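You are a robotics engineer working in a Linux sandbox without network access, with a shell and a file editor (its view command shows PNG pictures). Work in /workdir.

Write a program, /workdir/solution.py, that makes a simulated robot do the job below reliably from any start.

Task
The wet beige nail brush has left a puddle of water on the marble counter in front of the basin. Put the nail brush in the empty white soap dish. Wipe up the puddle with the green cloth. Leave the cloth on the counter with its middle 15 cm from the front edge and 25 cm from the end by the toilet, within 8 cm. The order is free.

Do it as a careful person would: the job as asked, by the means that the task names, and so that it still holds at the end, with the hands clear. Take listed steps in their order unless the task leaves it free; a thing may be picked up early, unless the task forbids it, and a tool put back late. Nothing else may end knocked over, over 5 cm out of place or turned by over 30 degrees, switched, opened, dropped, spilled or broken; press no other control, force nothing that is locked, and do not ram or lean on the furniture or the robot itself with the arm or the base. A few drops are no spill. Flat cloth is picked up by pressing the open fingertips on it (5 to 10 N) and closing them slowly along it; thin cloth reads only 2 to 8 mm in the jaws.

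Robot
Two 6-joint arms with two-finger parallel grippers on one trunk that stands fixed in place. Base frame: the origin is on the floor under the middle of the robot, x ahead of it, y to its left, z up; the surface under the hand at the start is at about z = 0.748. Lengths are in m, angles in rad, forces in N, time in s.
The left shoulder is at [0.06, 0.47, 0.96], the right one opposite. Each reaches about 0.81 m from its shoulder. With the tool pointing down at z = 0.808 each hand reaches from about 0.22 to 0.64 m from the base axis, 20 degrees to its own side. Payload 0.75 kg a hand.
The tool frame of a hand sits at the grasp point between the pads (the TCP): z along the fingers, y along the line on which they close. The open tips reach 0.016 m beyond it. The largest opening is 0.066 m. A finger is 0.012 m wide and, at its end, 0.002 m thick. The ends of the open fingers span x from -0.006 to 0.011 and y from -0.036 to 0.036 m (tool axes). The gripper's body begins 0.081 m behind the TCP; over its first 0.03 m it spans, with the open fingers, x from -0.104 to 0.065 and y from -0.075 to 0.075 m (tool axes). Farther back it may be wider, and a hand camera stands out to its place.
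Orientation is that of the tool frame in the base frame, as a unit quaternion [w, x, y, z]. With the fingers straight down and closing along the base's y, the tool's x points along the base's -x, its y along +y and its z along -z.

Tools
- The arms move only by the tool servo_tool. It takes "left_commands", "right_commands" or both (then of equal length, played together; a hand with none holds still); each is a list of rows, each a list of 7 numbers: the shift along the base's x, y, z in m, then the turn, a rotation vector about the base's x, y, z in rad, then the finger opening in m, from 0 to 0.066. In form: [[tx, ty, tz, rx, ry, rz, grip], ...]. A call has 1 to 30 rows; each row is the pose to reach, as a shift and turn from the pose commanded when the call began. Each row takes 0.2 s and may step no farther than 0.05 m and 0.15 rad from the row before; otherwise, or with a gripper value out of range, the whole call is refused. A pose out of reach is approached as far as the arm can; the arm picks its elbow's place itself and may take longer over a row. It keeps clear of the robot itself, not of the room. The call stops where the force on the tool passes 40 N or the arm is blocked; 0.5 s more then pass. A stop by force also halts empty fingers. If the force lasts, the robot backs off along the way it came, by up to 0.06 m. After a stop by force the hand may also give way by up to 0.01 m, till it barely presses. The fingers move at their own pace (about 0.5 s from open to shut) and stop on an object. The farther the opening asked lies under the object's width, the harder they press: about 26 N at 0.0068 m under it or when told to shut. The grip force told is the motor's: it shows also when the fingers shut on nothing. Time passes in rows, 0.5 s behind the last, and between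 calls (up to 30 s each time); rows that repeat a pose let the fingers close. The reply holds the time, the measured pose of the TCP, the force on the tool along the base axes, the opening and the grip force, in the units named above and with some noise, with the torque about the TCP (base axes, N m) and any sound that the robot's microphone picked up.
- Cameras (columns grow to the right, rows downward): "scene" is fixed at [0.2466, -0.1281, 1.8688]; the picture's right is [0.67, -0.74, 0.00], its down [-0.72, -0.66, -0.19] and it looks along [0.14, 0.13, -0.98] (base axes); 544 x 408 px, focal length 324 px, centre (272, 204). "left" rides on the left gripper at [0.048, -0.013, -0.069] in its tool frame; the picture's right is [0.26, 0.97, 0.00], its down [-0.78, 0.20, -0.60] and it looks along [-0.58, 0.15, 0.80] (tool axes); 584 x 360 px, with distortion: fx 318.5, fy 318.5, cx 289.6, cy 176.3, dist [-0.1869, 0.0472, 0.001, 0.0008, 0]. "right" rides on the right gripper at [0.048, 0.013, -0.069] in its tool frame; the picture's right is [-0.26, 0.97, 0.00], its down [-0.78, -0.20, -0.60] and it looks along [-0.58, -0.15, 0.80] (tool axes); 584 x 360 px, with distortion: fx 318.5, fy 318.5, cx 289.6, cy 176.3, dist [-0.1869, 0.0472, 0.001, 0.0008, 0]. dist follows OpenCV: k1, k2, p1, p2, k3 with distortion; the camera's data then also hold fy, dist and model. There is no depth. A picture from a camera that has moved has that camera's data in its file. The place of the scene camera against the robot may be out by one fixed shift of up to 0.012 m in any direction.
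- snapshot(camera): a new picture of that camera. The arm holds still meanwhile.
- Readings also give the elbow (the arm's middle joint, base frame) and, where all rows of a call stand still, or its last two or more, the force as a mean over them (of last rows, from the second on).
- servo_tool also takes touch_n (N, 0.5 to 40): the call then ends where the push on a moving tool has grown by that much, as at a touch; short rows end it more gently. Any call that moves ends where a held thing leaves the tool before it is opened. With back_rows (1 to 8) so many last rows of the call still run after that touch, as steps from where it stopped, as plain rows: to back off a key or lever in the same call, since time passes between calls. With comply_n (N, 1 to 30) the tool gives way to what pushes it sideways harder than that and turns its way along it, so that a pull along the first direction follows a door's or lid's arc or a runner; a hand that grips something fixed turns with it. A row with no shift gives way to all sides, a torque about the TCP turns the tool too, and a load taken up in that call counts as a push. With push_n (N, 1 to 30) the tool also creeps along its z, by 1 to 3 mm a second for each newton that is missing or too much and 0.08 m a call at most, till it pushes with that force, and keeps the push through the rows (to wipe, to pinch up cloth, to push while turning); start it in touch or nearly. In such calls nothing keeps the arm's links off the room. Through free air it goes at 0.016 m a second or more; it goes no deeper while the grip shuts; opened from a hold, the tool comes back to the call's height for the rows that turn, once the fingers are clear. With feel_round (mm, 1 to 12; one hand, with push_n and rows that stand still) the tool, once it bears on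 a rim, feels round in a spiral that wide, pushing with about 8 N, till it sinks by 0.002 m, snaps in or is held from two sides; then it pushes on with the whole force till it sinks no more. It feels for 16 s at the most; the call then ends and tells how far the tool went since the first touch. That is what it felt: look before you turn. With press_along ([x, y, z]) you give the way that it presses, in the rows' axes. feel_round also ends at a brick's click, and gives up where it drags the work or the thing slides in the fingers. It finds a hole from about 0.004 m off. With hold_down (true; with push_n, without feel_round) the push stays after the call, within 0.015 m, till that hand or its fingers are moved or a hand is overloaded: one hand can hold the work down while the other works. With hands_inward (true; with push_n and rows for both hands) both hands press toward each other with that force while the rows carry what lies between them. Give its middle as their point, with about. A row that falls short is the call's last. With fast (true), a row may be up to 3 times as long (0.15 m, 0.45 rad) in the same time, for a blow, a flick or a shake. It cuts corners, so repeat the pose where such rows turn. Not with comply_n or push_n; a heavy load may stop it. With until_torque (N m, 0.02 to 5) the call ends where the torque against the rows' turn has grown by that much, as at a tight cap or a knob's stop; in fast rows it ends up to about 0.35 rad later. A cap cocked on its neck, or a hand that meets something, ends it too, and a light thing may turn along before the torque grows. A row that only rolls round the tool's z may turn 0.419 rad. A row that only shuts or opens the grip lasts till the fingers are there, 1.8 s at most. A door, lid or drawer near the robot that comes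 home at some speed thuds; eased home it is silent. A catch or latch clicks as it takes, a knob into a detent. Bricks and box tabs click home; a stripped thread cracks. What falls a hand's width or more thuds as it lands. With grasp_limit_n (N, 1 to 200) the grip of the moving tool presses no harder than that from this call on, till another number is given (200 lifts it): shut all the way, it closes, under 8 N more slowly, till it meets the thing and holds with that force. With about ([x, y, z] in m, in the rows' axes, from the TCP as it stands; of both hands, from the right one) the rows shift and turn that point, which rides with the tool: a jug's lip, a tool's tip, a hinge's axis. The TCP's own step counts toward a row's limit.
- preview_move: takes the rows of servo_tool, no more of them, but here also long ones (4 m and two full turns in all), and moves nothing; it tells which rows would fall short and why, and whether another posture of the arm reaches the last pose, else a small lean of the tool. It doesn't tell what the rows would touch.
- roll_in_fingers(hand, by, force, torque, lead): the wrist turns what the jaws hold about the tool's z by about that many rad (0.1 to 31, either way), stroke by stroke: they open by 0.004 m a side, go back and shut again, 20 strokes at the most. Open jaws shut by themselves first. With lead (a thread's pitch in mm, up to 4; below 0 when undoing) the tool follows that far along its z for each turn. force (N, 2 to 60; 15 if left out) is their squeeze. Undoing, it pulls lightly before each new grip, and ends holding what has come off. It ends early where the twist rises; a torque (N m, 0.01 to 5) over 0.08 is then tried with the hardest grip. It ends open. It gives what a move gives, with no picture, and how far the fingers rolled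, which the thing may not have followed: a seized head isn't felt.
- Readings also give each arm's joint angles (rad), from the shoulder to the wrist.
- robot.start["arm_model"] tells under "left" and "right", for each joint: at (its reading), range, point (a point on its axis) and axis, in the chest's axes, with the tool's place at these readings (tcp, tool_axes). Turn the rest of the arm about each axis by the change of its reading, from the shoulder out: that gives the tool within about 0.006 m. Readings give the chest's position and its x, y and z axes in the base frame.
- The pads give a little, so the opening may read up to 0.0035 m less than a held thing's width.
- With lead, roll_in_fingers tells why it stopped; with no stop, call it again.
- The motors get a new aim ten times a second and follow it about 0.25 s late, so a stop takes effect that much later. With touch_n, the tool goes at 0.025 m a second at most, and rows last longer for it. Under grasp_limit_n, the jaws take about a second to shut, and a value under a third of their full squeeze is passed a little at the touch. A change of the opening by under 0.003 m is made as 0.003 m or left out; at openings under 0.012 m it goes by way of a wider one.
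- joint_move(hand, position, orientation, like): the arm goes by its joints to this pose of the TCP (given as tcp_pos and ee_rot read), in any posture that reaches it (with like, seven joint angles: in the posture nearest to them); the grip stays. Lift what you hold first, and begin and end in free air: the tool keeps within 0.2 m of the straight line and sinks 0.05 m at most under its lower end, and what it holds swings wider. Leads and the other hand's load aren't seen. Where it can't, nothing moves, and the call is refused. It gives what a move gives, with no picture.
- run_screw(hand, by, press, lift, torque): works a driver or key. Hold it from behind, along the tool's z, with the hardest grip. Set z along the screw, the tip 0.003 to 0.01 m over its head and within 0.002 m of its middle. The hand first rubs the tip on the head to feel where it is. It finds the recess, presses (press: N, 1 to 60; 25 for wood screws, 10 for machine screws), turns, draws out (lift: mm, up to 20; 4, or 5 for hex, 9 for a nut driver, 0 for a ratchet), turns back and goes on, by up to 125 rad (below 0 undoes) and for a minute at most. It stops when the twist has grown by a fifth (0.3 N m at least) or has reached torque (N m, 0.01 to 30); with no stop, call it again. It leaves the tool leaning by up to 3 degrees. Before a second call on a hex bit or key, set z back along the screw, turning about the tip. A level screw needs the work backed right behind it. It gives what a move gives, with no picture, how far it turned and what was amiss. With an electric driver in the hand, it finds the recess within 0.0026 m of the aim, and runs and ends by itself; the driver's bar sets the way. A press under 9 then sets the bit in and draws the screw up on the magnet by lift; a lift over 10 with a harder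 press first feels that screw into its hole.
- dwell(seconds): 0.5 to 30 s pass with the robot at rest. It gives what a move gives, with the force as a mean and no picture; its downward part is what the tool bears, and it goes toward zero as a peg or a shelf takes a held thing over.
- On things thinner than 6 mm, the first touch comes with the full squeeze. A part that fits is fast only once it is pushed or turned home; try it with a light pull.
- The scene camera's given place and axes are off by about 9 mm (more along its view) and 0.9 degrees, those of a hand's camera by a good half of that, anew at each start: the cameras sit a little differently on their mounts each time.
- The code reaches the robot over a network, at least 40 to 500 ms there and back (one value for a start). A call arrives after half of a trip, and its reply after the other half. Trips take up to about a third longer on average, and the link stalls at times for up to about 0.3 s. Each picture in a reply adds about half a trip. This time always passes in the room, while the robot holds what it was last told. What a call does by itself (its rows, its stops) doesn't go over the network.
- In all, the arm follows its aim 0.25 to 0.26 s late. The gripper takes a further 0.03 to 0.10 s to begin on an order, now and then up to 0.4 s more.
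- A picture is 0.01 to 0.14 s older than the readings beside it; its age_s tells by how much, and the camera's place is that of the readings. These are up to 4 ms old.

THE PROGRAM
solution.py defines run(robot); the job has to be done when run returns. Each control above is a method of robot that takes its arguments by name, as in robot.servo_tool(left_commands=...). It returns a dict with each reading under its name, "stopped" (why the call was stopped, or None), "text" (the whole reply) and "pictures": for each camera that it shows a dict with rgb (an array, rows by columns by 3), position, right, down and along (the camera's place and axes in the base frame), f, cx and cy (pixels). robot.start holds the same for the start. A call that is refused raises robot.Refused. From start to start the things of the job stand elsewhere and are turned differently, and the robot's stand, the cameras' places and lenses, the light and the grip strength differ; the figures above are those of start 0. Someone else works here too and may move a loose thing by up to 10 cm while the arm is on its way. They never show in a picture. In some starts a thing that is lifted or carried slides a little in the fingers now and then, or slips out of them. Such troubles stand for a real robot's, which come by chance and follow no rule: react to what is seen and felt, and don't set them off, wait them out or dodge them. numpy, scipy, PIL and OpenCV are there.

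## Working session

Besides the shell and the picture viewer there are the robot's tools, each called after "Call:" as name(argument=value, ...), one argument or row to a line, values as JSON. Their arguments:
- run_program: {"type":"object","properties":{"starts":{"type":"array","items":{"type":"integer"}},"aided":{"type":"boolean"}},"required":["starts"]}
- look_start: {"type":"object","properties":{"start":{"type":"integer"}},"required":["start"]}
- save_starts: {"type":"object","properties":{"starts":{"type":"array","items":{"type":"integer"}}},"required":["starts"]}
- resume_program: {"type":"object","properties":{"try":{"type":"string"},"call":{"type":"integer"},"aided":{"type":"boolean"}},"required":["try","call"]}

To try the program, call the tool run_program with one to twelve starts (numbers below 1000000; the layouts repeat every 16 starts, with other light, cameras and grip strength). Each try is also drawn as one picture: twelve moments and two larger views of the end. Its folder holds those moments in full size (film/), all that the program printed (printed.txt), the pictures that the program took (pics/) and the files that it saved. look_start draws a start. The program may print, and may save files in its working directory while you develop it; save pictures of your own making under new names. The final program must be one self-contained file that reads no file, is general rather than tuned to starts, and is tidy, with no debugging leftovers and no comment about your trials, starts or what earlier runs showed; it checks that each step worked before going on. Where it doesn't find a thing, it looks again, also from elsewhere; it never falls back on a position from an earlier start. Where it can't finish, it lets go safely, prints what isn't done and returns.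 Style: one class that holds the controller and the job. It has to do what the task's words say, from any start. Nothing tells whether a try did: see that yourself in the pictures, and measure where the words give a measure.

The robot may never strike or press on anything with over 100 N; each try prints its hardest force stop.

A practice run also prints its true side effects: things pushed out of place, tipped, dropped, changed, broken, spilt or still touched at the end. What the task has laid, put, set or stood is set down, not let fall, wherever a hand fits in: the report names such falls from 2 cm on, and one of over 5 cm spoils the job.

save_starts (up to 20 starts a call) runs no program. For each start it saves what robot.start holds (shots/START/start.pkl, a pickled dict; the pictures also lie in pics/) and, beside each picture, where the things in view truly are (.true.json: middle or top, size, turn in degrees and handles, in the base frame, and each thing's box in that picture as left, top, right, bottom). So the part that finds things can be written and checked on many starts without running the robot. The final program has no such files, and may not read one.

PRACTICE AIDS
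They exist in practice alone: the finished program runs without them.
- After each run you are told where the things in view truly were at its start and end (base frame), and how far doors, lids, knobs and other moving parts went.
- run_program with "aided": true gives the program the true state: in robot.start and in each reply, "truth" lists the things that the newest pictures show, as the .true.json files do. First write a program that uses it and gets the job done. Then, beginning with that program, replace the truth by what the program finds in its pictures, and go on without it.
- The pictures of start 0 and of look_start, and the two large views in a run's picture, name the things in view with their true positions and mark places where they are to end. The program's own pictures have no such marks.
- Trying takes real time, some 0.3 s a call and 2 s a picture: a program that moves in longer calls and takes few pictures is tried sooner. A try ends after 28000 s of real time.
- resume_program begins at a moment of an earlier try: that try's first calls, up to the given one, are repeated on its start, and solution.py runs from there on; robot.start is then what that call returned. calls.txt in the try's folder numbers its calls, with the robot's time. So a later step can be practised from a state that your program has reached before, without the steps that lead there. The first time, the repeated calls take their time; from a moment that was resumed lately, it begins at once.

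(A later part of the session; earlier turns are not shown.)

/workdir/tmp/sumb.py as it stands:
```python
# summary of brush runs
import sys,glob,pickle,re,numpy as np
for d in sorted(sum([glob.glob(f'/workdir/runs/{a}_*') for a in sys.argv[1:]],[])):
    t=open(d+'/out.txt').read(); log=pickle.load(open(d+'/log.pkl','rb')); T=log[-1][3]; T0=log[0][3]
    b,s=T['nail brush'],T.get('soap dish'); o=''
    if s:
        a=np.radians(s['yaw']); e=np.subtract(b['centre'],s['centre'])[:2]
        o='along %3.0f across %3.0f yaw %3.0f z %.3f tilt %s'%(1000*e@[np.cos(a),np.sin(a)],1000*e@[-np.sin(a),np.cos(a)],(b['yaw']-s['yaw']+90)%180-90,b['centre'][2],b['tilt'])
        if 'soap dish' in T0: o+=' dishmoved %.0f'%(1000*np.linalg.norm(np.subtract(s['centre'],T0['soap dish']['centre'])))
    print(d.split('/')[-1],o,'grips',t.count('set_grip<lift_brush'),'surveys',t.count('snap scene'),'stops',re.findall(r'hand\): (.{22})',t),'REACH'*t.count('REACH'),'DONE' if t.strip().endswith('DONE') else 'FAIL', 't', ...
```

Call:
run_program(
  starts=[63,64,65,66,67,68,69,70,71,72,73,74],
  aided=true,
)

```text
start 63: the program ran to its end; ended at 46 s after 39 calls; force stops 0; side effects: none; picture: runs/015_start63/film.png
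truly, at the start (base frame, m): nail brush middle [0.33, -0.093, 0.765], turned 13.0 degrees; soap dish top [0.369, -0.226, 0.758], turned 22.0 degrees; green cloth middle [0.638, 0.372, 0.76], its own corners [[0.647, 0.46, 0.752], [0.696, 0.417, 0.754], [0.662, 0.467, 0.752], [0.618, 0.401, 0.757]], 21% lying open; counter front strip top [0.285, -0.2, 0.748], turned -90.0 degrees; soap dish middle [0.369, -0.226, 0.76], turned 22.0 degrees; white tray middle [0.73, 0.4, 0.756], turned -88.0 degrees; tap lever middle [0.798, 0.197, 0.844], turned to -0.0 degrees (shut 0.0, open 40.0)
truly, at the end (base frame, m): nail brush middle [0.375, -0.232, 0.774], turned 20.0 degrees; soap dish top [0.369, -0.226, 0.758], turned 22.0 degrees; green cloth middle [0.638, 0.372, 0.76], its own corners [[0.647, 0.46, 0.752], [0.696, 0.417, 0.754], [0.662, 0.467, 0.752], [0.618, 0.401, 0.757]], 21% lying open; counter front strip top [0.285, -0.2, 0.748], turned -90.0 degrees; soap dish middle [0.369, -0.226, 0.76], turned 22.0 degrees
truly, parts that move: tap lever turns from 0 (shut) to 40 (open) degrees: -0 at the start, -0 to -0 on the way, -0 at the end

start 64: the program ran to its end; ended at 46 s after 31 calls; force stops 0; side effects: none; picture: runs/015_start64/film.png
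truly, at the start (base frame, m): nail brush middle [0.248, -0.259, 0.765], turned -167.0 degrees; soap dish top [0.382, -0.428, 0.758], turned -174.0 degrees; green cloth middle [0.688, 0.322, 0.76], its own corners [[0.697, 0.41, 0.752], [0.746, 0.367, 0.754], [0.712, 0.417, 0.752], [0.668, 0.351, 0.757]], 21% lying open; counter front strip top [0.335, -0.25, 0.748], turned -90.0 degrees; soap dish middle [0.382, -0.428, 0.76], turned -174.0 degrees
truly, at the end (base frame, m): nail brush middle [0.378, -0.431, 0.774], turned -171.0 degrees; soap dish top [0.382, -0.428, 0.758], turned -174.0 degrees; green cloth middle [0.688, 0.322, 0.76], its own corners [[0.697, 0.41, 0.752], [0.746, 0.367, 0.754], [0.712, 0.417, 0.752], [0.668, 0.351, 0.757]], 21% lying open; counter front strip top [0.335, -0.25, 0.748], turned -90.0 degrees; soap dish middle [0.382, -0.428, 0.76], turned -174.0 degrees
truly, parts that move: second vanity drawer slides from 0 (shut) to 575 (open) mm: 0 at the start, 0 to 0 on the way, 0 at the end

start 65: the program ran to its end; ended at 86 s after 58 calls; force stops 0; side effects: none; picture: runs/015_start65/film.png
truly, at the start (base frame, m): nail brush middle [0.346, -0.138, 0.765], turned -53.0 degrees; soap dish top [0.473, -0.387, 0.758], turned -145.0 degrees; green cloth middle [0.688, 0.372, 0.76], its own corners [[0.697, 0.46, 0.752], [0.746, 0.417, 0.754], [0.712, 0.467, 0.752], [0.668, 0.401, 0.757]], 21% lying open; counter front strip top [0.335, -0.2, 0.748], turned -90.0 degrees
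truly, at the end (base frame, m): nail brush middle [0.476, -0.396, 0.774], turned 33.0 degrees; soap dish top [0.476, -0.388, 0.758], turned -148.0 degrees; green cloth middle [0.688, 0.372, 0.76], its own corners [[0.697, 0.46, 0.752], [0.746, 0.417, 0.754], [0.712, 0.467, 0.752], [0.668, 0.401, 0.757]], 21% lying open; counter front strip top [0.335, -0.2, 0.748], turned -90.0 degrees; soap dish middle [0.476, -0.388, 0.76], turned -148.0 degrees; blue cloth middle [0.609, -0.734, 0.749], its own corners [[0.462, -0.879, 0.749], [0.743, -0.881, 0.749], [0.751, -0.598, 0.749], [0.47, -0.595, 0.749]], 100% lying open; sponge middle [0.798, -0.637, 0.764]; towel ring middle [0.156, 0.385, 0.604], turned to 0.0 degrees (shut 0.0, open 100.0)
truly, parts that move: towel ring turns from 0 (shut) to 100 (open) degrees: 0 at the start, 0 to 0 on the way, 0 at the end

start 66: the program ran to its end; ended at 53 s after 42 calls; force stops 0; side effects: none; picture: runs/015_start66/film.png
truly, at the start (base frame, m): nail brush middle [0.341, 0.023, 0.765], turned 164.0 degrees; soap dish top [0.385, -0.219, 0.758], turned 85.0 degrees; green cloth middle [0.638, 0.372, 0.76], its own corners [[0.647, 0.46, 0.752], [0.696, 0.417, 0.754], [0.662, 0.467, 0.752], [0.618, 0.401, 0.757]], 21% lying open; counter front strip top [0.285, -0.2, 0.748], turned -90.0 degrees; soap dish middle [0.385, -0.219, 0.76], turned 85.0 degrees
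truly, at the end (base frame, m): nail brush middle [0.393, -0.213, 0.774], turned -94.0 degrees; soap dish top [0.385, -0.219, 0.758], turned 85.0 degrees; green cloth middle [0.638, 0.372, 0.76], its own corners [[0.647, 0.46, 0.752], [0.696, 0.417, 0.754], [0.662, 0.467, 0.752], [0.618, 0.401, 0.757]], 21% lying open; counter front strip top [0.285, -0.2, 0.748], turned -90.0 degrees; soap dish middle [0.385, -0.219, 0.76], turned 85.0 degrees
truly, parts that move: pop-up drain stopper slides from 0 (shut) to 10 (open) mm: -0 at the start, -0 to -0 on the way, -0 at the end; tap lever turns from 0 (shut) to 40 (open) degrees: -0 at the start, -0 to -0 on the way, -0 at the end; tap temperature dial turns from 0 (shut) to 90 (open) degrees: 0 at the start, 0 to 0 on the way, 0 at the end

start 67: the program ran to its end; ended at 40 s after 30 calls; force stops 0; side effects: none; picture: runs/015_start67/film.png
truly, at the start (base frame, m): nail brush middle [0.364, 0.041, 0.765], turned -26.0 degrees; soap dish top [0.394, -0.239, 0.758], turned -96.0 degrees; green cloth middle [0.688, 0.372, 0.76], its own corners [[0.697, 0.46, 0.752], [0.746, 0.417, 0.754], [0.712, 0.467, 0.752], [0.668, 0.401, 0.757]], 21% lying open; counter front strip top [0.335, -0.2, 0.748], turned -90.0 degrees; soap dish middle [0.394, -0.239, 0.76], turned -96.0 degrees; white tray middle [0.78, 0.4, 0.756], turned -88.0 degrees
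truly, at the end (base frame, m): nail brush middle [0.402, -0.224, 0.774], turned 80.0 degrees; soap dish top [0.397, -0.234, 0.758], turned -99.0 degrees; green cloth middle [0.688, 0.372, 0.76], its own corners [[0.697, 0.46, 0.752], [0.746, 0.417, 0.754], [0.712, 0.467, 0.752], [0.668, 0.401, 0.757]], 21% lying open; counter front strip top [0.335, -0.2, 0.748], turned -90.0 degrees; soap dish middle [0.397, -0.234, 0.76], turned -99.0 degrees; towel ring middle [0.156, 0.385, 0.604], turned to 0.0 degrees (shut 0.0, open 100.0)
truly, parts that move: towel ring turns from 0 (shut) to 100 (open) degrees: 0 at the start, 0 to 0 on the way, 0 at the end; pop-up drain stopper slides from 0 (shut) to 10 (open) mm: -0 at the start, -0 to -0 on the way, -0 at the end

start 68: the program ran to its end; ended at 44 s after 29 calls; force stops 0; side effects: none; picture: runs/015_start68/film.png
truly, at the start (base frame, m): nail brush middle [0.34, -0.067, 0.765], turned 111.0 degrees; soap dish top [0.391, -0.265, 0.758], turned 115.0 degrees; green cloth middle [0.638, 0.372, 0.76], its own corners [[0.647, 0.46, 0.752], [0.696, 0.417, 0.754], [0.662, 0.467, 0.752], [0.618, 0.401, 0.757]], 21% lying open; counter front strip top [0.285, -0.2, 0.748], turned -90.0 degrees; soap dish middle [0.391, -0.265, 0.76], turned 115.0 degrees; white tray middle [0.73, 0.4, 0.756], turned -88.0 degrees; tap lever middle [0.798, 0.197, 0.844], turned to -0.0 degrees (shut 0.0, open 40.0); tap temperature dial middle [0.817, 0.196, 0.836], turned to 0.0 degrees (shut 0.0, open 90.0)
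truly, at the end (base frame, m): nail brush middle [0.39, -0.259, 0.774], turned 113.0 degrees; soap dish top [0.391, -0.265, 0.758], turned 115.0 degrees; green cloth middle [0.638, 0.372, 0.76], its own corners [[0.647, 0.46, 0.752], [0.696, 0.417, 0.754], [0.662, 0.467, 0.752], [0.618, 0.401, 0.757]], 21% lying open; counter front strip top [0.285, -0.2, 0.748], turned -90.0 degrees; soap dish middle [0.391, -0.265, 0.76], turned 115.0 degrees
truly, parts that move: tap lever turns from 0 (shut) to 40 (open) degrees: -0 at the start, -0 to -0 on the way, -0 at the end; tap temperature dial turns from 0 (shut) to 90 (open) degrees: 0 at the start, 0 to 0 on the way, 0 at the end; pop-up drain stopper slides from 0 (shut) to 10 (open) mm: -0 at the start, -0 to -0 on the way, -0 at the end

start 69: the program ran to its end; ended at 77 s after 62 calls; force stops 0; side effects: none; picture: runs/015_start69/film.png
truly, at the start (base frame, m): nail brush middle [0.344, -0.006, 0.765], turned -170.0 degrees; soap dish top [0.408, -0.257, 0.758], turned -154.0 degrees; green cloth middle [0.638, 0.372, 0.76], its own corners [[0.647, 0.46, 0.752], [0.696, 0.417, 0.754], [0.662, 0.467, 0.752], [0.618, 0.401, 0.757]], 21% lying open; counter front strip top [0.285, -0.2, 0.748], turned -90.0 degrees; soap dish middle [0.408, -0.257, 0.76], turned -154.0 degrees; white tray middle [0.73, 0.4, 0.756], turned -88.0 degrees
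truly, at the end (base frame, m): nail brush middle [0.416, -0.259, 0.774], turned -157.0 degrees; soap dish top [0.411, -0.257, 0.758], turned -156.0 degrees; green cloth middle [0.638, 0.372, 0.76], its own corners [[0.647, 0.46, 0.752], [0.696, 0.417, 0.754], [0.662, 0.467, 0.752], [0.618, 0.401, 0.757]], 21% lying open; counter front strip top [0.285, -0.2, 0.748], turned -90.0 degrees; soap dish middle [0.411, -0.257, 0.76], turned -156.0 degrees
truly, parts that move: pop-up drain stopper slides from 0 (shut) to 10 (open) mm: -0 at the start, -0 to -0 on the way, -0 at the end; soap pump bottle pump slides from 0 (shut) to 13 (open) mm: -0 at the start, -0 to -0 on the way, -0 at the end

start 70: the program ran to its end; ended at 39 s after 33 calls; force stops 0; side effects: none; picture: runs/015_start70/film.png
truly, at the start (base frame, m): nail brush middle [0.268, 0.01, 0.765], turned 42.0 degrees; soap dish top [0.42, -0.214, 0.758], turned -43.0 degrees; green cloth middle [0.638, 0.372, 0.76], its own corners [[0.647, 0.46, 0.752], [0.696, 0.417, 0.754], [0.662, 0.467, 0.752], [0.618, 0.401, 0.757]], 21% lying open; counter front strip top [0.285, -0.2, 0.748], turned -90.0 degrees; soap dish middle [0.42, -0.214, 0.76], turned -43.0 degrees
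truly, at the end (base frame, m): nail brush middle [0.42, -0.226, 0.774], turned -50.0 degrees; soap dish top [0.418, -0.219, 0.758], turned -44.0 degrees; green cloth middle [0.638, 0.372, 0.76], its own corners [[0.647, 0.46, 0.752], [0.696, 0.417, 0.754], [0.662, 0.467, 0.752], [0.618, 0.401, 0.757]], 21% lying open; counter front strip top [0.285, -0.2, 0.748], turned -90.0 degrees; soap dish middle [0.418, -0.219, 0.76], turned -44.0 degrees
truly, parts that move: pop-up drain stopper slides from 0 (shut) to 10 (open) mm: -0 at the start, -0 to -0 on the way, -0 at the end; soap pump bottle pump slides from 0 (shut) to 13 (open) mm: -0 at the start, -0 to -0 on the way, -0 at the end; tap lever turns from 0 (shut) to 40 (open) degrees: -0 at the start, -0 to -0 on the way, -0 at the end

start 71: the program ran to its end; ended at 39 s after 30 calls; force stops 0; side effects: none; picture: runs/015_start71/film.png
truly, at the start (base frame, m): nail brush middle [0.374, -0.097, 0.765], turned -128.0 degrees; soap dish top [0.376, -0.289, 0.758], turned 80.0 degrees; green cloth middle [0.638, 0.372, 0.76], its own corners [[0.647, 0.46, 0.752], [0.696, 0.417, 0.754], [0.662, 0.467, 0.752], [0.618, 0.401, 0.757]], 21% lying open; counter front strip top [0.285, -0.2, 0.748], turned -90.0 degrees; white tray middle [0.73, 0.4, 0.756], turned -88.0 degrees; tap lever middle [0.798, 0.197, 0.844], turned to -0.0 degrees (shut 0.0, open 40.0); soap dish middle [0.376, -0.289, 0.76], turned 80.0 degrees; tap temperature dial middle [0.817, 0.196, 0.836], turned to 0.0 degrees (shut 0.0, open 90.0)
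truly, at the end (base frame, m): nail brush middle [0.377, -0.292, 0.774], turned -98.0 degrees; soap dish top [0.376, -0.289, 0.758], turned 80.0 degrees; green cloth middle [0.638, 0.372, 0.76], its own corners [[0.647, 0.46, 0.752], [0.696, 0.417, 0.754], [0.662, 0.467, 0.752], [0.618, 0.401, 0.757]], 21% lying open; counter front strip top [0.285, -0.2, 0.748], turned -90.0 degrees; soap dish middle [0.376, -0.289, 0.76], turned 80.0 degrees
truly, parts that move: tap lever turns from 0 (shut) to 40 (open) degrees: -0 at the start, -0 to -0 on the way, -0 at the end; tap temperature dial turns from 0 (shut) to 90 (open) degrees: 0 at the start, 0 to 0 on the way, 0 at the end; pop-up drain stopper slides from 0 (shut) to 10 (open) mm: -0 at the start, -0 to -0 on the way, -0 at the end

start 72: the program ran to its end; ended at 79 s after 55 calls; force stops 0; side effects: none; picture: runs/015_start72/film.png
truly, at the start (base frame, m): nail brush middle [0.444, -0.028, 0.765], turned 93.0 degrees; soap dish top [0.43, -0.23, 0.758], turned 64.0 degrees; green cloth middle [0.688, 0.372, 0.76], its own corners [[0.697, 0.46, 0.752], [0.746, 0.417, 0.754], [0.712, 0.467, 0.752], [0.668, 0.401, 0.757]], 21% lying open; counter front strip top [0.335, -0.2, 0.748], turned -90.0 degrees; soap dish middle [0.43, -0.23, 0.76], turned 64.0 degrees
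truly, at the end (base frame, m): nail brush middle [0.437, -0.221, 0.774], turned 68.0 degrees; soap dish top [0.432, -0.23, 0.758], turned 65.0 degrees; green cloth middle [0.688, 0.372, 0.76], its own corners [[0.697, 0.46, 0.752], [0.746, 0.417, 0.754], [0.712, 0.467, 0.752], [0.668, 0.401, 0.757]], 21% lying open; counter front strip top [0.335, -0.2, 0.748], turned -90.0 degrees; soap dish middle [0.432, -0.23, 0.76], turned 65.0 degrees; towel ring middle [0.156, 0.385, 0.604], turned to 0.0 degrees (shut 0.0, open 100.0)
truly, parts that move: towel ring turns from 0 (shut) to 100 (open) degrees: 0 at the start, 0 to 0 on the way, 0 at the end; pop-up drain stopper slides from 0 (shut) to 10 (open) mm: -0 at the start, -0 to -0 on the way, -0 at the end

start 73: the program ran to its end; ended at 44 s after 30 calls; force stops 0; side effects: none; picture: runs/015_start73/film.png
truly, at the start (base frame, m): nail brush middle [0.237, -0.372, 0.765], turned 135.0 degrees; soap dish top [0.438, -0.354, 0.758], turned -118.0 degrees; green cloth middle [0.688, 0.322, 0.76], its own corners [[0.697, 0.41, 0.752], [0.746, 0.367, 0.754], [0.712, 0.417, 0.752], [0.668, 0.351, 0.757]], 21% lying open; counter front strip top [0.335, -0.25, 0.748], turned -90.0 degrees; soap dish middle [0.438, -0.354, 0.76], turned -118.0 degrees
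truly, at the end (base frame, m): nail brush middle [0.442, -0.347, 0.774], turned -125.0 degrees; soap dish top [0.438, -0.354, 0.758], turned -118.0 degrees; green cloth middle [0.688, 0.322, 0.76], its own corners [[0.697, 0.41, 0.752], [0.746, 0.367, 0.754], [0.712, 0.417, 0.752], [0.668, 0.351, 0.757]], 21% lying open; counter front strip top [0.335, -0.25, 0.748], turned -90.0 degrees; soap dish middle [0.438, -0.354, 0.76], turned -118.0 degrees
truly, parts that move: top vanity drawer slides from 0 (shut) to 575 (open) mm: 0 at the start, 0 to 0 on the way, 0 at the end

start 74: the program ran to its end; ended at 36 s after 30 calls; force stops 0; side effects: none; picture: runs/015_start74/film.png
truly, at the start (base frame, m): nail brush middle [0.441, -0.163, 0.765], turned 159.0 degrees; soap dish top [0.447, -0.309, 0.758], turned 157.0 degrees; green cloth middle [0.688, 0.422, 0.76], its own corners [[0.697, 0.51, 0.752], [0.746, 0.467, 0.754], [0.712, 0.517, 0.752], [0.668, 0.451, 0.757]], 21% lying open; counter front strip top [0.335, -0.15, 0.748], turned -90.0 degrees; soap dish middle [0.447, -0.309, 0.76], turned 157.0 degrees
truly, at the end (base frame, m): nail brush middle [0.444, -0.307, 0.774], turned 158.0 degrees; soap dish top [0.447, -0.309, 0.758], turned 157.0 degrees; green cloth middle [0.688, 0.422, 0.76], its own corners [[0.697, 0.51, 0.752], [0.746, 0.467, 0.754], [0.712, 0.517, 0.752], [0.668, 0.451, 0.757]], 21% lying open; counter front strip top [0.335, -0.15, 0.748], turned -90.0 degrees; soap dish middle [0.447, -0.309, 0.76], turned 157.0 degrees; towel ring middle [0.156, 0.435, 0.604], turned to 0.0 degrees (shut 0.0, open 100.0)
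truly, parts that move: towel ring turns from 0 (shut) to 100 (open) degrees: 0 at the start, 0 to 0 on the way, 0 at the end; pop-up drain stopper slides from 0 (shut) to 10 (open) mm: -0 at the start, -0 to -0 on the way, -0 at the end; soap pump bottle pump slides from 0 (shut) to 13 (open) mm: -0 at the start, -0 to -0 on the way, -0 at the end
```

```bash
cd /workdir/tmp && python sumb.py 015 | head -150
```

```text
015_start63 along   3 across  -8 yaw  -2 z 0.774 tilt 0 dishmoved 0 grips 1 surveys 2 stops []  DONE t 45.8
015_start64 along   4 across   3 yaw   3 z 0.774 tilt 0 dishmoved 0 grips 1 surveys 2 stops []  DONE t 45.5
015_start65 along   4 across   7 yaw   1 z 0.774 tilt 0 dishmoved 3 grips 2 surveys 2 stops []  DONE t 85.5
015_start66 along   7 across  -7 yaw   1 z 0.774 tilt 0 dishmoved 0 grips 1 surveys 2 stops []  DONE t 52.6
015_start67 along -11 across   3 yaw  -1 z 0.774 tilt 0 dishmoved 6 grips 1 surveys 2 stops []  DONE t 39.9
015_start68 along   6 across  -2 yaw  -2 z 0.774 tilt 0 dishmoved 0 grips 1 surveys 2 stops []  DONE t 43.4
015_start69 along  -4 across   4 yaw  -1 z 0.774 tilt 0 dishmoved 3 grips 2 surveys 2 stops []  DONE t 76.6
015_start70 along   6 across  -4 yaw  -6 z 0.774 tilt 0 dishmoved 5 grips 1 surveys 2 stops []  DONE t 39.1
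015_start71 along  -3 across  -2 yaw   2 z 0.774 tilt 0 dishmoved 0 grips 1 surveys 2 stops []  DONE t 38.9
015_start72 along  10 across  -1 yaw   3 z 0.774 tilt 0 dishmoved 2 grips 2 surveys 3 stops []  DONE t 78.8
015_start73 along  -8 across   0 yaw  -7 z 0.774 tilt 0 dishmoved 0 grips 1 surveys 2 stops []  DONE t 43.7
015_start74 along   4 across  -1 yaw   1 z 0.774 tilt 0 dishmoved 0 grips 1 surveys 2 stops []  DONE t 35.4
```

```bash
cd /workdir && wc core.py && sed -n 1,420p core.py
```

```text
  787  4584 38660 core.py
"""Puts the nail brush in the soap dish, wipes up the puddle and leaves the cloth at its place.

A tool pose is a position and (yaw, pitch, roll): all zero is straight down and closing along y,
and a positive pitch points the fingers forward. A thing's pose is (x, y, yaw); a box is
(least x, greatest x, least y, greatest y). All is in the base frame unless it says otherwise.
"""
from itertools import product

import cv2
import numpy as np
from scipy.spatial.transform import Rotation

UP = np.array([0.0, 0.0, 1.0])
COUNTER_Z = 0.748
WORK_AREA = (0.19, 0.62, -0.62, 0.35)
CLOTH_AREA = (0.17, 0.82, -0.40, 0.62)
STRIP_DEPTH = 0.27                    # of the counter in front of the basin
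FROM_FRONT, FROM_END = 0.15, 0.25     # where the cloth is to end

# Outlines: size, corner radius, height over the counter, the tint that sets them off from it,
# and how clearly the part in sight has to show.
BRUSH = dict(length=0.095, width=0.036, corner=0.012, height=0.030, tint="red", clarity=0.38)
DISH = dict(length=0.125, width=0.090, corner=0.024, height=0.024, tint="blue", clarity=0.6)
DISH_FLOOR = 0.009
CARRY_Z = COUNTER_Z + 0.078           # the held brush just clears the dish's rim
CLOTH_CARRY_Z = COUNTER_Z + 0.135     # the hanging cloth clears the tray's rim

HANDS = ("left", "right")
SHOULDER = {"left": np.array([0.06, 0.47, 0.96]), "right": np.array([0.06, -0.47, 0.96])}
PARK = {"left": (0.30, 0.52, 1.0), "right": (0.30, -0.64, 1.0)}
STAND_X, STAND_Z = 0.187, 0.830       # front and top of the robot's stand, with a margin
OPEN = 0.066
# In tool axes: points on the gripper's hull, the outline of the open +y finger as the hand's
# camera sees it, and the places that this camera may have against its nominal one.
HULL = np.array([(x * (0.010 + 0.3 * back), y * (0.040 + 0.38 * back), -back)
                 for x, y, back in product((-1, 1), (-1, 1), np.linspace(-0.016, 0.081, 25))]
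                + list(product((-0.104, 0.075), (-0.04, 0.04), (-0.07,))))
FINGER = np.array([[0.0152, 0.0499, -0.014], [0.0107, 0.0326, 0.016],
                   [-0.0001, 0.0330, 0.016], [-0.0092, 0.0350, -0.014]])
MOUNT_SHIFTS = np.array(list(product(np.arange(-0.015, 0.0151, 0.001), repeat=3)))


# ---------------------------------------------------------------- geometry

def wrap(angle, period=2 * np.pi):
    return (angle + period / 2) % period - period / 2


def level_axes(yaw):
    return Rotation.from_euler("z", yaw).as_matrix()


def tool_axes(yaw, pitch, roll):
    return Rotation.from_euler("ZYX", [yaw, -pitch, roll]).as_matrix() * [-1, 1, -1]


def bearing(hand, point):
    return np.arctan2(point[1] - SHOULDER[hand][1], point[0] - SHOULDER[hand][0])


def apart(a, b):
    return np.hypot(a[0] - b[0], a[1] - b[1])


def around(point, radius):
    return point[0] - radius, point[0] + radius, point[1] - radius, point[1] + radius


def fits(hand, position, angles):
    """Whether the wrist is within easy reach and the gripper clear of the robot's stand."""
    axes = tool_axes(*angles)
    stretch = np.linalg.norm(position - 0.2 * axes[:, 2] - SHOULDER[hand])
    hull = position + HULL @ axes.T
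    return 0.16 < stretch < 0.572 and np.all((hull[:, 0] > STAND_X) | (hull[:, 2] > STAND_Z))


def outline(thing, count=36):
    """Evenly spaced points on a thing's outline and their outward normals, in its own axes."""
    half = np.array([thing["length"], thing["width"]]) / 2 - thing["corner"]
    turn = (np.arange(65) + 0.5) * np.pi / 32
    ring = np.stack([np.cos(turn), np.sin(turn)], -1)
    ring = np.sign(ring) * half + thing["corner"] * ring
    way = np.r_[0, np.cumsum(np.linalg.norm(np.diff(ring, axis=0), axis=1))]
    at = np.linspace(0, way[-1], count, endpoint=False)
    points = np.stack([np.interp(at, way, ring[:, i]) for i in (0, 1)], -1)
    normals = points - np.clip(points, -half, half)
    return points, normals / np.linalg.norm(normals, axis=1, keepdims=True)


def brush_top(pose, raised=0.0):
    return np.array([pose[0], pose[1], COUNTER_Z + BRUSH["height"] + raised])


def brush_body():
    """Points just round the brush, in its own axes, from the middle of its top."""
    return np.array([(*point, z) for point in 1.05 * outline(BRUSH)[0] for z in (-BRUSH["height"], 0.002)])


# ---------------------------------------------------------------- pictures

def project(picture, points):
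    offset = points - picture["position"]
    depth = np.maximum(offset @ picture["along"], 1e-3)
    x, y = (np.clip(offset @ picture[axis] / depth, -1.6, 1.6) for axis in ("right", "down"))
    k1, k2, p1, p2, k3 = picture.get("dist", (0, 0, 0, 0, 0))
    r2 = x * x + y * y
    gain = 1 + r2 * (k1 + r2 * (k2 + r2 * k3))
    u = x * gain + 2 * p1 * x * y + p2 * (r2 + 2 * x * x)
    v = y * gain + 2 * p2 * x * y + p1 * (r2 + 2 * y * y)
    return np.stack([picture["cx"] + picture["f"] * u,
                     picture["cy"] + picture.get("fy", picture["f"]) * v], -1).astype(np.float32)


def sample(image, pixels):
    return cv2.remap(image, pixels, None, cv2.INTER_LINEAR, borderMode=cv2.BORDER_CONSTANT)


def silhouette(picture, points):
    return [cv2.convexHull(np.int32(project(picture, points)))]


def finger_outline(side, gap, stretch=1.0):
    corners = FINGER.copy()
    corners[[0, 3]] = corners[[1, 2]] + stretch * (corners[[0, 3]] - corners[[1, 2]])
    corners[:, 1] = side * (corners[:, 1] - (OPEN - gap) / 2)
    return np.concatenate([np.linspace(a, b, 8, endpoint=False) for a, b in zip(corners, corners[1:])])


def mount_votes(picture, tcp, axes):
    """For each of MOUNT_SHIFTS, how well the open fingers' outline then meets their dark edges."""
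    light = np.log(cv2.GaussianBlur(picture["rgb"].astype(np.float32).mean(2), (0, 0), 1.2) + 8)
    votes = 0
    for side in (-1, 1):
        points = tcp + finger_outline(side, OPEN) @ axes.T
        along = np.gradient(project(picture, points), axis=0)
        outward = along[:, ::-1] * np.float32([-side, side]) / np.linalg.norm(along, axis=1, keepdims=True)
        pixels = project(picture, points - (MOUNT_SHIFTS @ axes.T)[:, None])
        step = sample(light, pixels + 2.5 * outward) - sample(light, pixels - 2.5 * outward)
        votes = votes + np.tanh(step / 0.5).mean(1)
    return votes


def free_view(picture, tcp, axes, gap, load):
    """1 where a hand's picture looks past the fingers and their load (points in tool axes), else 0."""
    hidden = np.zeros(picture["rgb"].shape[:2], np.uint8)
    for side in (-1, 1):
        edge = project(picture, tcp + finger_outline(side, gap, 2.2) @ axes.T)
        far = picture["cx"] + side * 900
        cv2.fillPoly(hidden, [np.int32([[far, edge[0, 1]], *edge, [edge[-1, 0], 900], [far, 900]])], 1)
    if load is not None:
        cv2.fillPoly(hidden, silhouette(picture, tcp + load @ axes.T), 1)
    _, parts = cv2.connectedComponents(1 - cv2.dilate(hidden, np.ones((11, 11))))
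    return np.float32((parts > 0) & np.isin(parts, parts[0]))


def plan_view(picture, z, box, cell, blur):
    """The picture laid on a level plane (rows along x): tints and light as logarithms, NaN where unseen."""
    x, y = np.meshgrid(np.arange(box[0], box[1], cell), np.arange(box[2], box[3], cell), indexing="ij")
    pixels = project(picture, np.stack([x, y, np.full_like(x, z)], -1))
    seen = sample(picture["free"], pixels) > 0.99
    rgb = sample(cv2.GaussianBlur(picture["rgb"].astype(np.float32), (0, 0), 0.7), pixels) * seen[..., None]
    weight = np.where(seen, cv2.GaussianBlur(np.float32(seen), (0, 0), blur / cell), np.nan)
    r, g, b = np.log(cv2.GaussianBlur(rgb, (0, 0), blur / cell) / weight[..., None] + 4).transpose(2, 0, 1)
    return dict(x=x, y=y, cell=cell, seen=seen, red=r - g, blue=b - (r + g) / 2, light=(r + g + b) / 3)


def is_cloth(view):
    return (view["red"] < -0.3) & (view["blue"] < 0.3)


def match(picture, thing, box, yaws, cell, raised=0.0):
    """The best pose of a thing's outline in box, and the shares of it that show and that are in sight."""
    pad = int((thing["length"] / 2 + 0.015) / cell) + 2
    wider = np.add(box, pad * cell * np.array([-1, 1, -1, 1]))
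    view = plan_view(picture, COUNTER_Z + thing["height"] + raised, wider, cell, 0.8 * cell)
    tint = np.where(cv2.dilate(np.uint8(is_cloth(view)), np.ones((5, 5))), np.nan, view[thing["tint"]])
    rows, columns = np.subtract(tint.shape, 2 * pad)
    points, normals = outline(thing)
    found = []
    for yaw in yaws:
        inner, outer = (np.rint((points + reach * normals) @ level_axes(yaw)[:2, :2].T / cell).astype(int) + pad
                        for reach in (-0.002 - cell, 0.002 + cell))
        steps = np.array([tint[a:a + rows, b:b + columns] - tint[c:c + rows, d:d + columns]
                          for (a, b), (c, d) in zip(inner, outer)])
        shown, sight = np.nan_to_num(np.tanh(steps / 0.12)).mean(0), np.isfinite(steps).mean(0)
        merit = cv2.GaussianBlur(shown - 0.4 * sight, (0, 0), 1.0)
        i, j = np.unravel_index(np.argmax(merit), merit.shape)
        pose = np.array([view["x"][i + pad, 0], view["y"][0, j + pad], yaw])
        found.append((merit[i, j], pose, shown[i, j], sight[i, j]))
    return max(found, key=lambda entry: entry[0])[1:]


def locate(picture, thing, box, raised=0.0, least=0.33, yaws=np.radians(np.arange(0, 180, 10))):
    """The pose of the brush or the dish, or None unless the least share of its outline shows."""
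    pose, _, _ = match(picture, thing, box, yaws, 0.003, raised)
    yaws = pose[2] + np.radians(np.arange(-9, 10, 1.5))
    pose, shown, sight = match(picture, thing, around(pose, 0.008), yaws, 0.001, raised)
    return pose if shown > max(least, thing["clarity"] * sight) else None


def locate_dish_under(picture, brush):
    body = brush_top(brush, DISH_FLOOR) + brush_body() @ level_axes(brush[2]).T
    free = cv2.fillPoly(picture["free"].copy(), silhouette(picture, body), 0)
    return locate(dict(picture, free=free), DISH, around(brush, 0.05))


def lies_in(picture, brush, dish, slack):
    """Whether the brush lies flat in the dish. An end that rests on the rim makes it look longer."""
    matches = (match(picture, dict(BRUSH, length=length), around(brush, 0.015), brush[2:], 0.001, DISH_FLOOR)
               for length in BRUSH["length"] + 0.007 * np.arange(4))
    middle = max(matches, key=lambda entry: entry[1])[0]
    along, across = np.abs((middle[:2] - dish[:2]) @ level_axes(dish[2])[:2, :2])
    swing = BRUSH["length"] / 2 * abs(np.sin(brush[2] - dish[2]))
    return along < 0.0115 + slack and across + swing < 0.018 + slack


def patches(view, mask, least_area):
    """The (x, y) points of each connected patch of mask that lies wholly in the view, the largest first."""
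    count, labels = cv2.connectedComponents(np.uint8(mask))
    cut = set(labels[[0, -1]].ravel()) | set(labels[:, [0, -1]].ravel())
    found = [np.c_[view["x"][labels == n], view["y"][labels == n]] for n in range(1, count) if n not in cut]
    return sorted((p for p in found if len(p) * view["cell"] ** 2 > least_area), key=len, reverse=True)


def locate_cloth(picture, box):
    view = plan_view(picture, COUNTER_Z + 0.02, box, 0.002, 0.002)
    found = patches(view, is_cloth(view), 0.002)
    return found[0].mean(0) if found else None


def wetness(view, dish, suspect=None):
    """How much bluer each cell is than dry marble is there in that light; NaN on other things.

    The dry marble's tint is fitted to the view, leaving out the suspect place and whatever stands out.
    """
    place = view["x"], view["y"]
    covered = is_cloth(view) | ~view["seen"] | (dish is not None and apart(place, dish) < 0.085)
    covered = cv2.dilate(np.uint8(covered), np.ones((13, 13))) > 0
    trusted = dry = ~covered & (suspect is None or apart(place, suspect) > 0.055)
    tint = np.where(covered, np.nan, view["blue"] - 1.5 * view["red"])
    if trusted.mean() < 0.1:
        return tint * np.nan
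    x, y, light = (view[name] - view[name][trusted].mean() for name in ("x", "y", "light"))
    terms = np.stack([np.ones_like(x), x, y, x * x, x * y, y * y, light, light * x, light * y], -1)
    damping = np.diag([0, 0, 0, 0, 0, 0, 0.04, 0.004, 0.004]) ** 2 + 1e-12 * np.eye(9)
    for _ in range(4):
        used = terms[dry]
        rest = tint - terms @ np.linalg.solve(used.T @ used + len(used) * damping, used.T @ tint[dry])
        dry = trusted & (np.abs(rest) < 3.7 * np.median(np.abs(rest[dry])) + 0.005)
    return rest


def locate_puddle(picture, box, dish, suspect=None):
    view = plan_view(picture, COUNTER_Z, box, 0.002, 0.004)
    found = patches(view, wetness(view, dish, suspect) > 0.09, 0.001)
    return found[0] if found else None


def locate_drops(picture, puddle, dish):
    """The points of what is left of a puddle, or None."""
    view = plan_view(picture, COUNTER_Z, around(puddle.mean(0), 0.11), 0.001, 0.002)
    found = [drop for drop in patches(view, wetness(view, dish, puddle.mean(0)) > 0.11, 0.00002)
             if apart(puddle.T, drop.mean(0)).min() < 0.035]
    return np.concatenate(found) if found else None


def first_peak(places, strengths, least):
    above = np.flatnonzero(strengths > least)
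    return places[above[0] + np.argmax(strengths[above[0]:above[0] + 8])] if above.size else np.nan


def lower_quartile(values, least_count):
    """Of each column; zero where too few of its cells were seen."""
    return np.nanpercentile(np.where(np.isfinite(values).sum(0) < least_count, 0, values), 25, axis=0)


def locate_corner(picture):
    """x of the counter's front edge and y of its left end: the first long, sharp lines from within."""
    view = plan_view(picture, COUNTER_Z, (0.22, 0.54, 0.30, 0.72), 0.002, 0.0015)
    colour = np.stack([view["light"], 2 * view["blue"], 2 * view["red"]], -1)
    colour = np.mean([colour[i:i - 8:4] for i in range(8)], axis=0)
    sharp = np.linalg.norm(colour[:, 8:-4] - colour[:, 4:-8] - (colour[:, 12:] - colour[:, :-12]) / 3, axis=-1)
    lines = [[np.roll(row, round(slant * (i - len(sharp) / 2))) for i, row in enumerate(sharp)]
             for slant in np.linspace(-0.24, 0.24, 9)]
    strength = np.max([lower_quartile(np.array(line), 12) for line in lines], axis=0)
    end = first_peak(view["y"][0, 6:-6], strength, 0.065)
    if np.isnan(end):
        return np.nan, np.nan
    view = plan_view(picture, COUNTER_Z, (0.10, 0.32, end - 0.22, end - 0.015), 0.002, 0.002)
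    blue = view["blue"][::-1].T
    return first_peak(view["x"][::-1, 0][3:-3], lower_quartile(blue[:, 6:] - blue[:, :-6], 30), 0.045), end


class Job:
    """The arms' controller and the job. A step that can't be finished raises RuntimeError."""

    def __init__(self, robot):
        self.robot = robot
        self.reading = robot.start
        self.grip = dict.fromkeys(HANDS, OPEN)
        self.load = dict.fromkeys(HANDS)
        self.votes = {hand: mount_votes(robot.start["pictures"][hand], self.tcp(hand), self.axes(hand))
                      for hand in HANDS}
        self.dish = None
        self.corner = None

    # ------------------------------------------------------------ readings and looks

    def tcp(self, hand):
        return np.array(self.reading[hand + "_tcp_pos"])

    def axes(self, hand):
        return Rotation.from_quat(np.roll(self.reading[hand + "_ee_rot"], -1)).as_matrix()

    def angles(self, hand):
        """The yaw is counted from the arm's bearing, as the wrist's last joint turns."""
        yaw, pitch, roll = Rotation.from_matrix(self.axes(hand) * [-1, 1, -1]).as_euler("ZYX")
        toward = bearing(hand, self.tcp(hand))
        return np.array([toward + wrap(yaw - toward), -pitch, roll])

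    def gap(self, hand):
        return self.reading[hand + "_finger_gap"]

    def look(self, camera):
        """A new picture; a hand's is set right by the fingers that show in it."""
        picture = dict(self.robot.snapshot(camera=camera)["pictures"][camera])
        if camera == "scene":
            return dict(picture, free=np.ones(picture["rgb"].shape[:2], np.float32))
        tcp, axes = self.tcp(camera), self.axes(camera)
        if self.gap(camera) > OPEN - 0.002:
            self.votes[camera] += mount_votes(picture, tcp, axes)
        picture["position"] = picture["position"] + axes @ MOUNT_SHIFTS[np.argmax(self.votes[camera])]
        return dict(picture, free=free_view(picture, tcp, axes, self.gap(camera), self.load[camera]))

    def look_at(self, hand, place, yaw=None, height=0.11):
        """A picture from the hand over a place, leaning as little as its reach allows."""
        point = np.array([place[0], place[1], COUNTER_Z + 0.03])
        for pitch in np.arange(0, 0.75, 0.05):
            angles = (bearing(hand, point) if yaw is None else yaw, pitch, 0)
            position = point + tool_axes(*angles) @ [0.45 * height, 0, -height]
            if fits(hand, position, angles):
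                break
        self.travel(hand, position, angles)
        return self.look(hand)

    def search(self, name, find):
        """What find makes of the scene picture, else of the hands' pictures along the counter."""
        self.park()
        found = find(self.look("scene"))
        for y, x in product((-0.05, -0.25, -0.45, 0.15, 0.35), (0.32, 0.55)):
            if found is not None:
                break
            hand = "left" if y > 0 else "right"
            self.park("right" if y > 0 else "left")
            found = find(self.look_at(hand, (x, y), height=0.2))
        if found is None:
            raise RuntimeError(f"the {name} wasn't found")
        return found

    # ------------------------------------------------------------ moves

    def servo(self, hand, rows, **options):
        """Plays rows; False if they were stopped."""
        commands = {hand + "_commands": np.array(rows, float).tolist()}
        self.reading = self.robot.servo_tool(**commands, **options)
        return not self.reading["stopped"]

    def droop(self, hand, position):
        """How much too low a long move would end: the arm sags with its reach, and its friction changes sides."""
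        outward = apart(position, SHOULDER[hand]) - apart(self.tcp(hand), SHOULDER[hand])
        held_back = 0.0013 * np.clip(self.reading[hand + "_ft_force"][2], -10, 10)
        return held_back + 0.085 * outward - 0.007 * np.tanh(outward / 0.02) + 0.003

    def glide(self, hand, position, angles, step, **options):
        """Plays the straight way to a pose, a long one in parts; False if it was stopped."""
        for _ in range(4):
            start, back = self.angles(hand), self.axes(hand).T
            shift, turn = position - self.tcp(hand), angles - start
            if np.hypot(*shift[:2]) > 0.05:
                shift[2] += self.droop(hand, position)
            count = int(max(np.linalg.norm(shift) / step, np.abs(turn).sum() / 0.14)) + 1
            rows = [[*share * shift, *Rotation.from_matrix(tool_axes(*start + share * turn) @ back).as_rotvec(),
                     self.grip[hand]] for share in np.arange(1, min(count, 20) + 1) / count]
            if not self.servo(hand, rows, **options) or count <= 20:
                break
        return not self.reading["stopped"]

    def move(self, hand, position, angles=None, step=0.04, tolerance=0.012, tries=3, **options):
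        """Goes to a pose, making up for what the soft joints fall short; False if it was stopped."""
        angles = self.angles(hand) if angles is None else np.array(angles)
        for _ in range(tries):
            if not self.glide(hand, position, angles, step, **options):
                return False
            if np.linalg.norm(position - self.tcp(hand)) < tolerance and np.abs(angles - self.angles(hand)).max() < 0.05:
                break
        return True

    def rise(self, hand, z):
        if self.tcp(hand)[2] < z - 0.008:
            self.move(hand, np.r_[self.tcp(hand)[:2], z], step=0.02, tolerance=0.008)

    def travel(self, hand, position, angles, **options):
        """Goes to a pose through free air, first rising clear of what stands on the counter."""
        self.rise(hand, min(position[2], COUNTER_Z + 0.11))
        return self.move(hand, np.array(position), angles, **options)

    def park(self, *hands):
        for hand in hands or HANDS:
            if np.linalg.norm(self.tcp(hand) - PARK[hand]) > 0.05:
                self.travel(hand, PARK[hand], (0, 0, 0), tolerance=0.04)

    def set_grip(self, hand, opening):
        self.grip[hand] = opening
        self.servo(hand, [[0, 0, 0, 0, 0, 0, opening]])

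    def let_go(self, hand):
        """Opens the hand a little where it is, draws it up and opens it fully."""
        if self.grip[hand] == OPEN:
            return
        self.load[hand] = None
```

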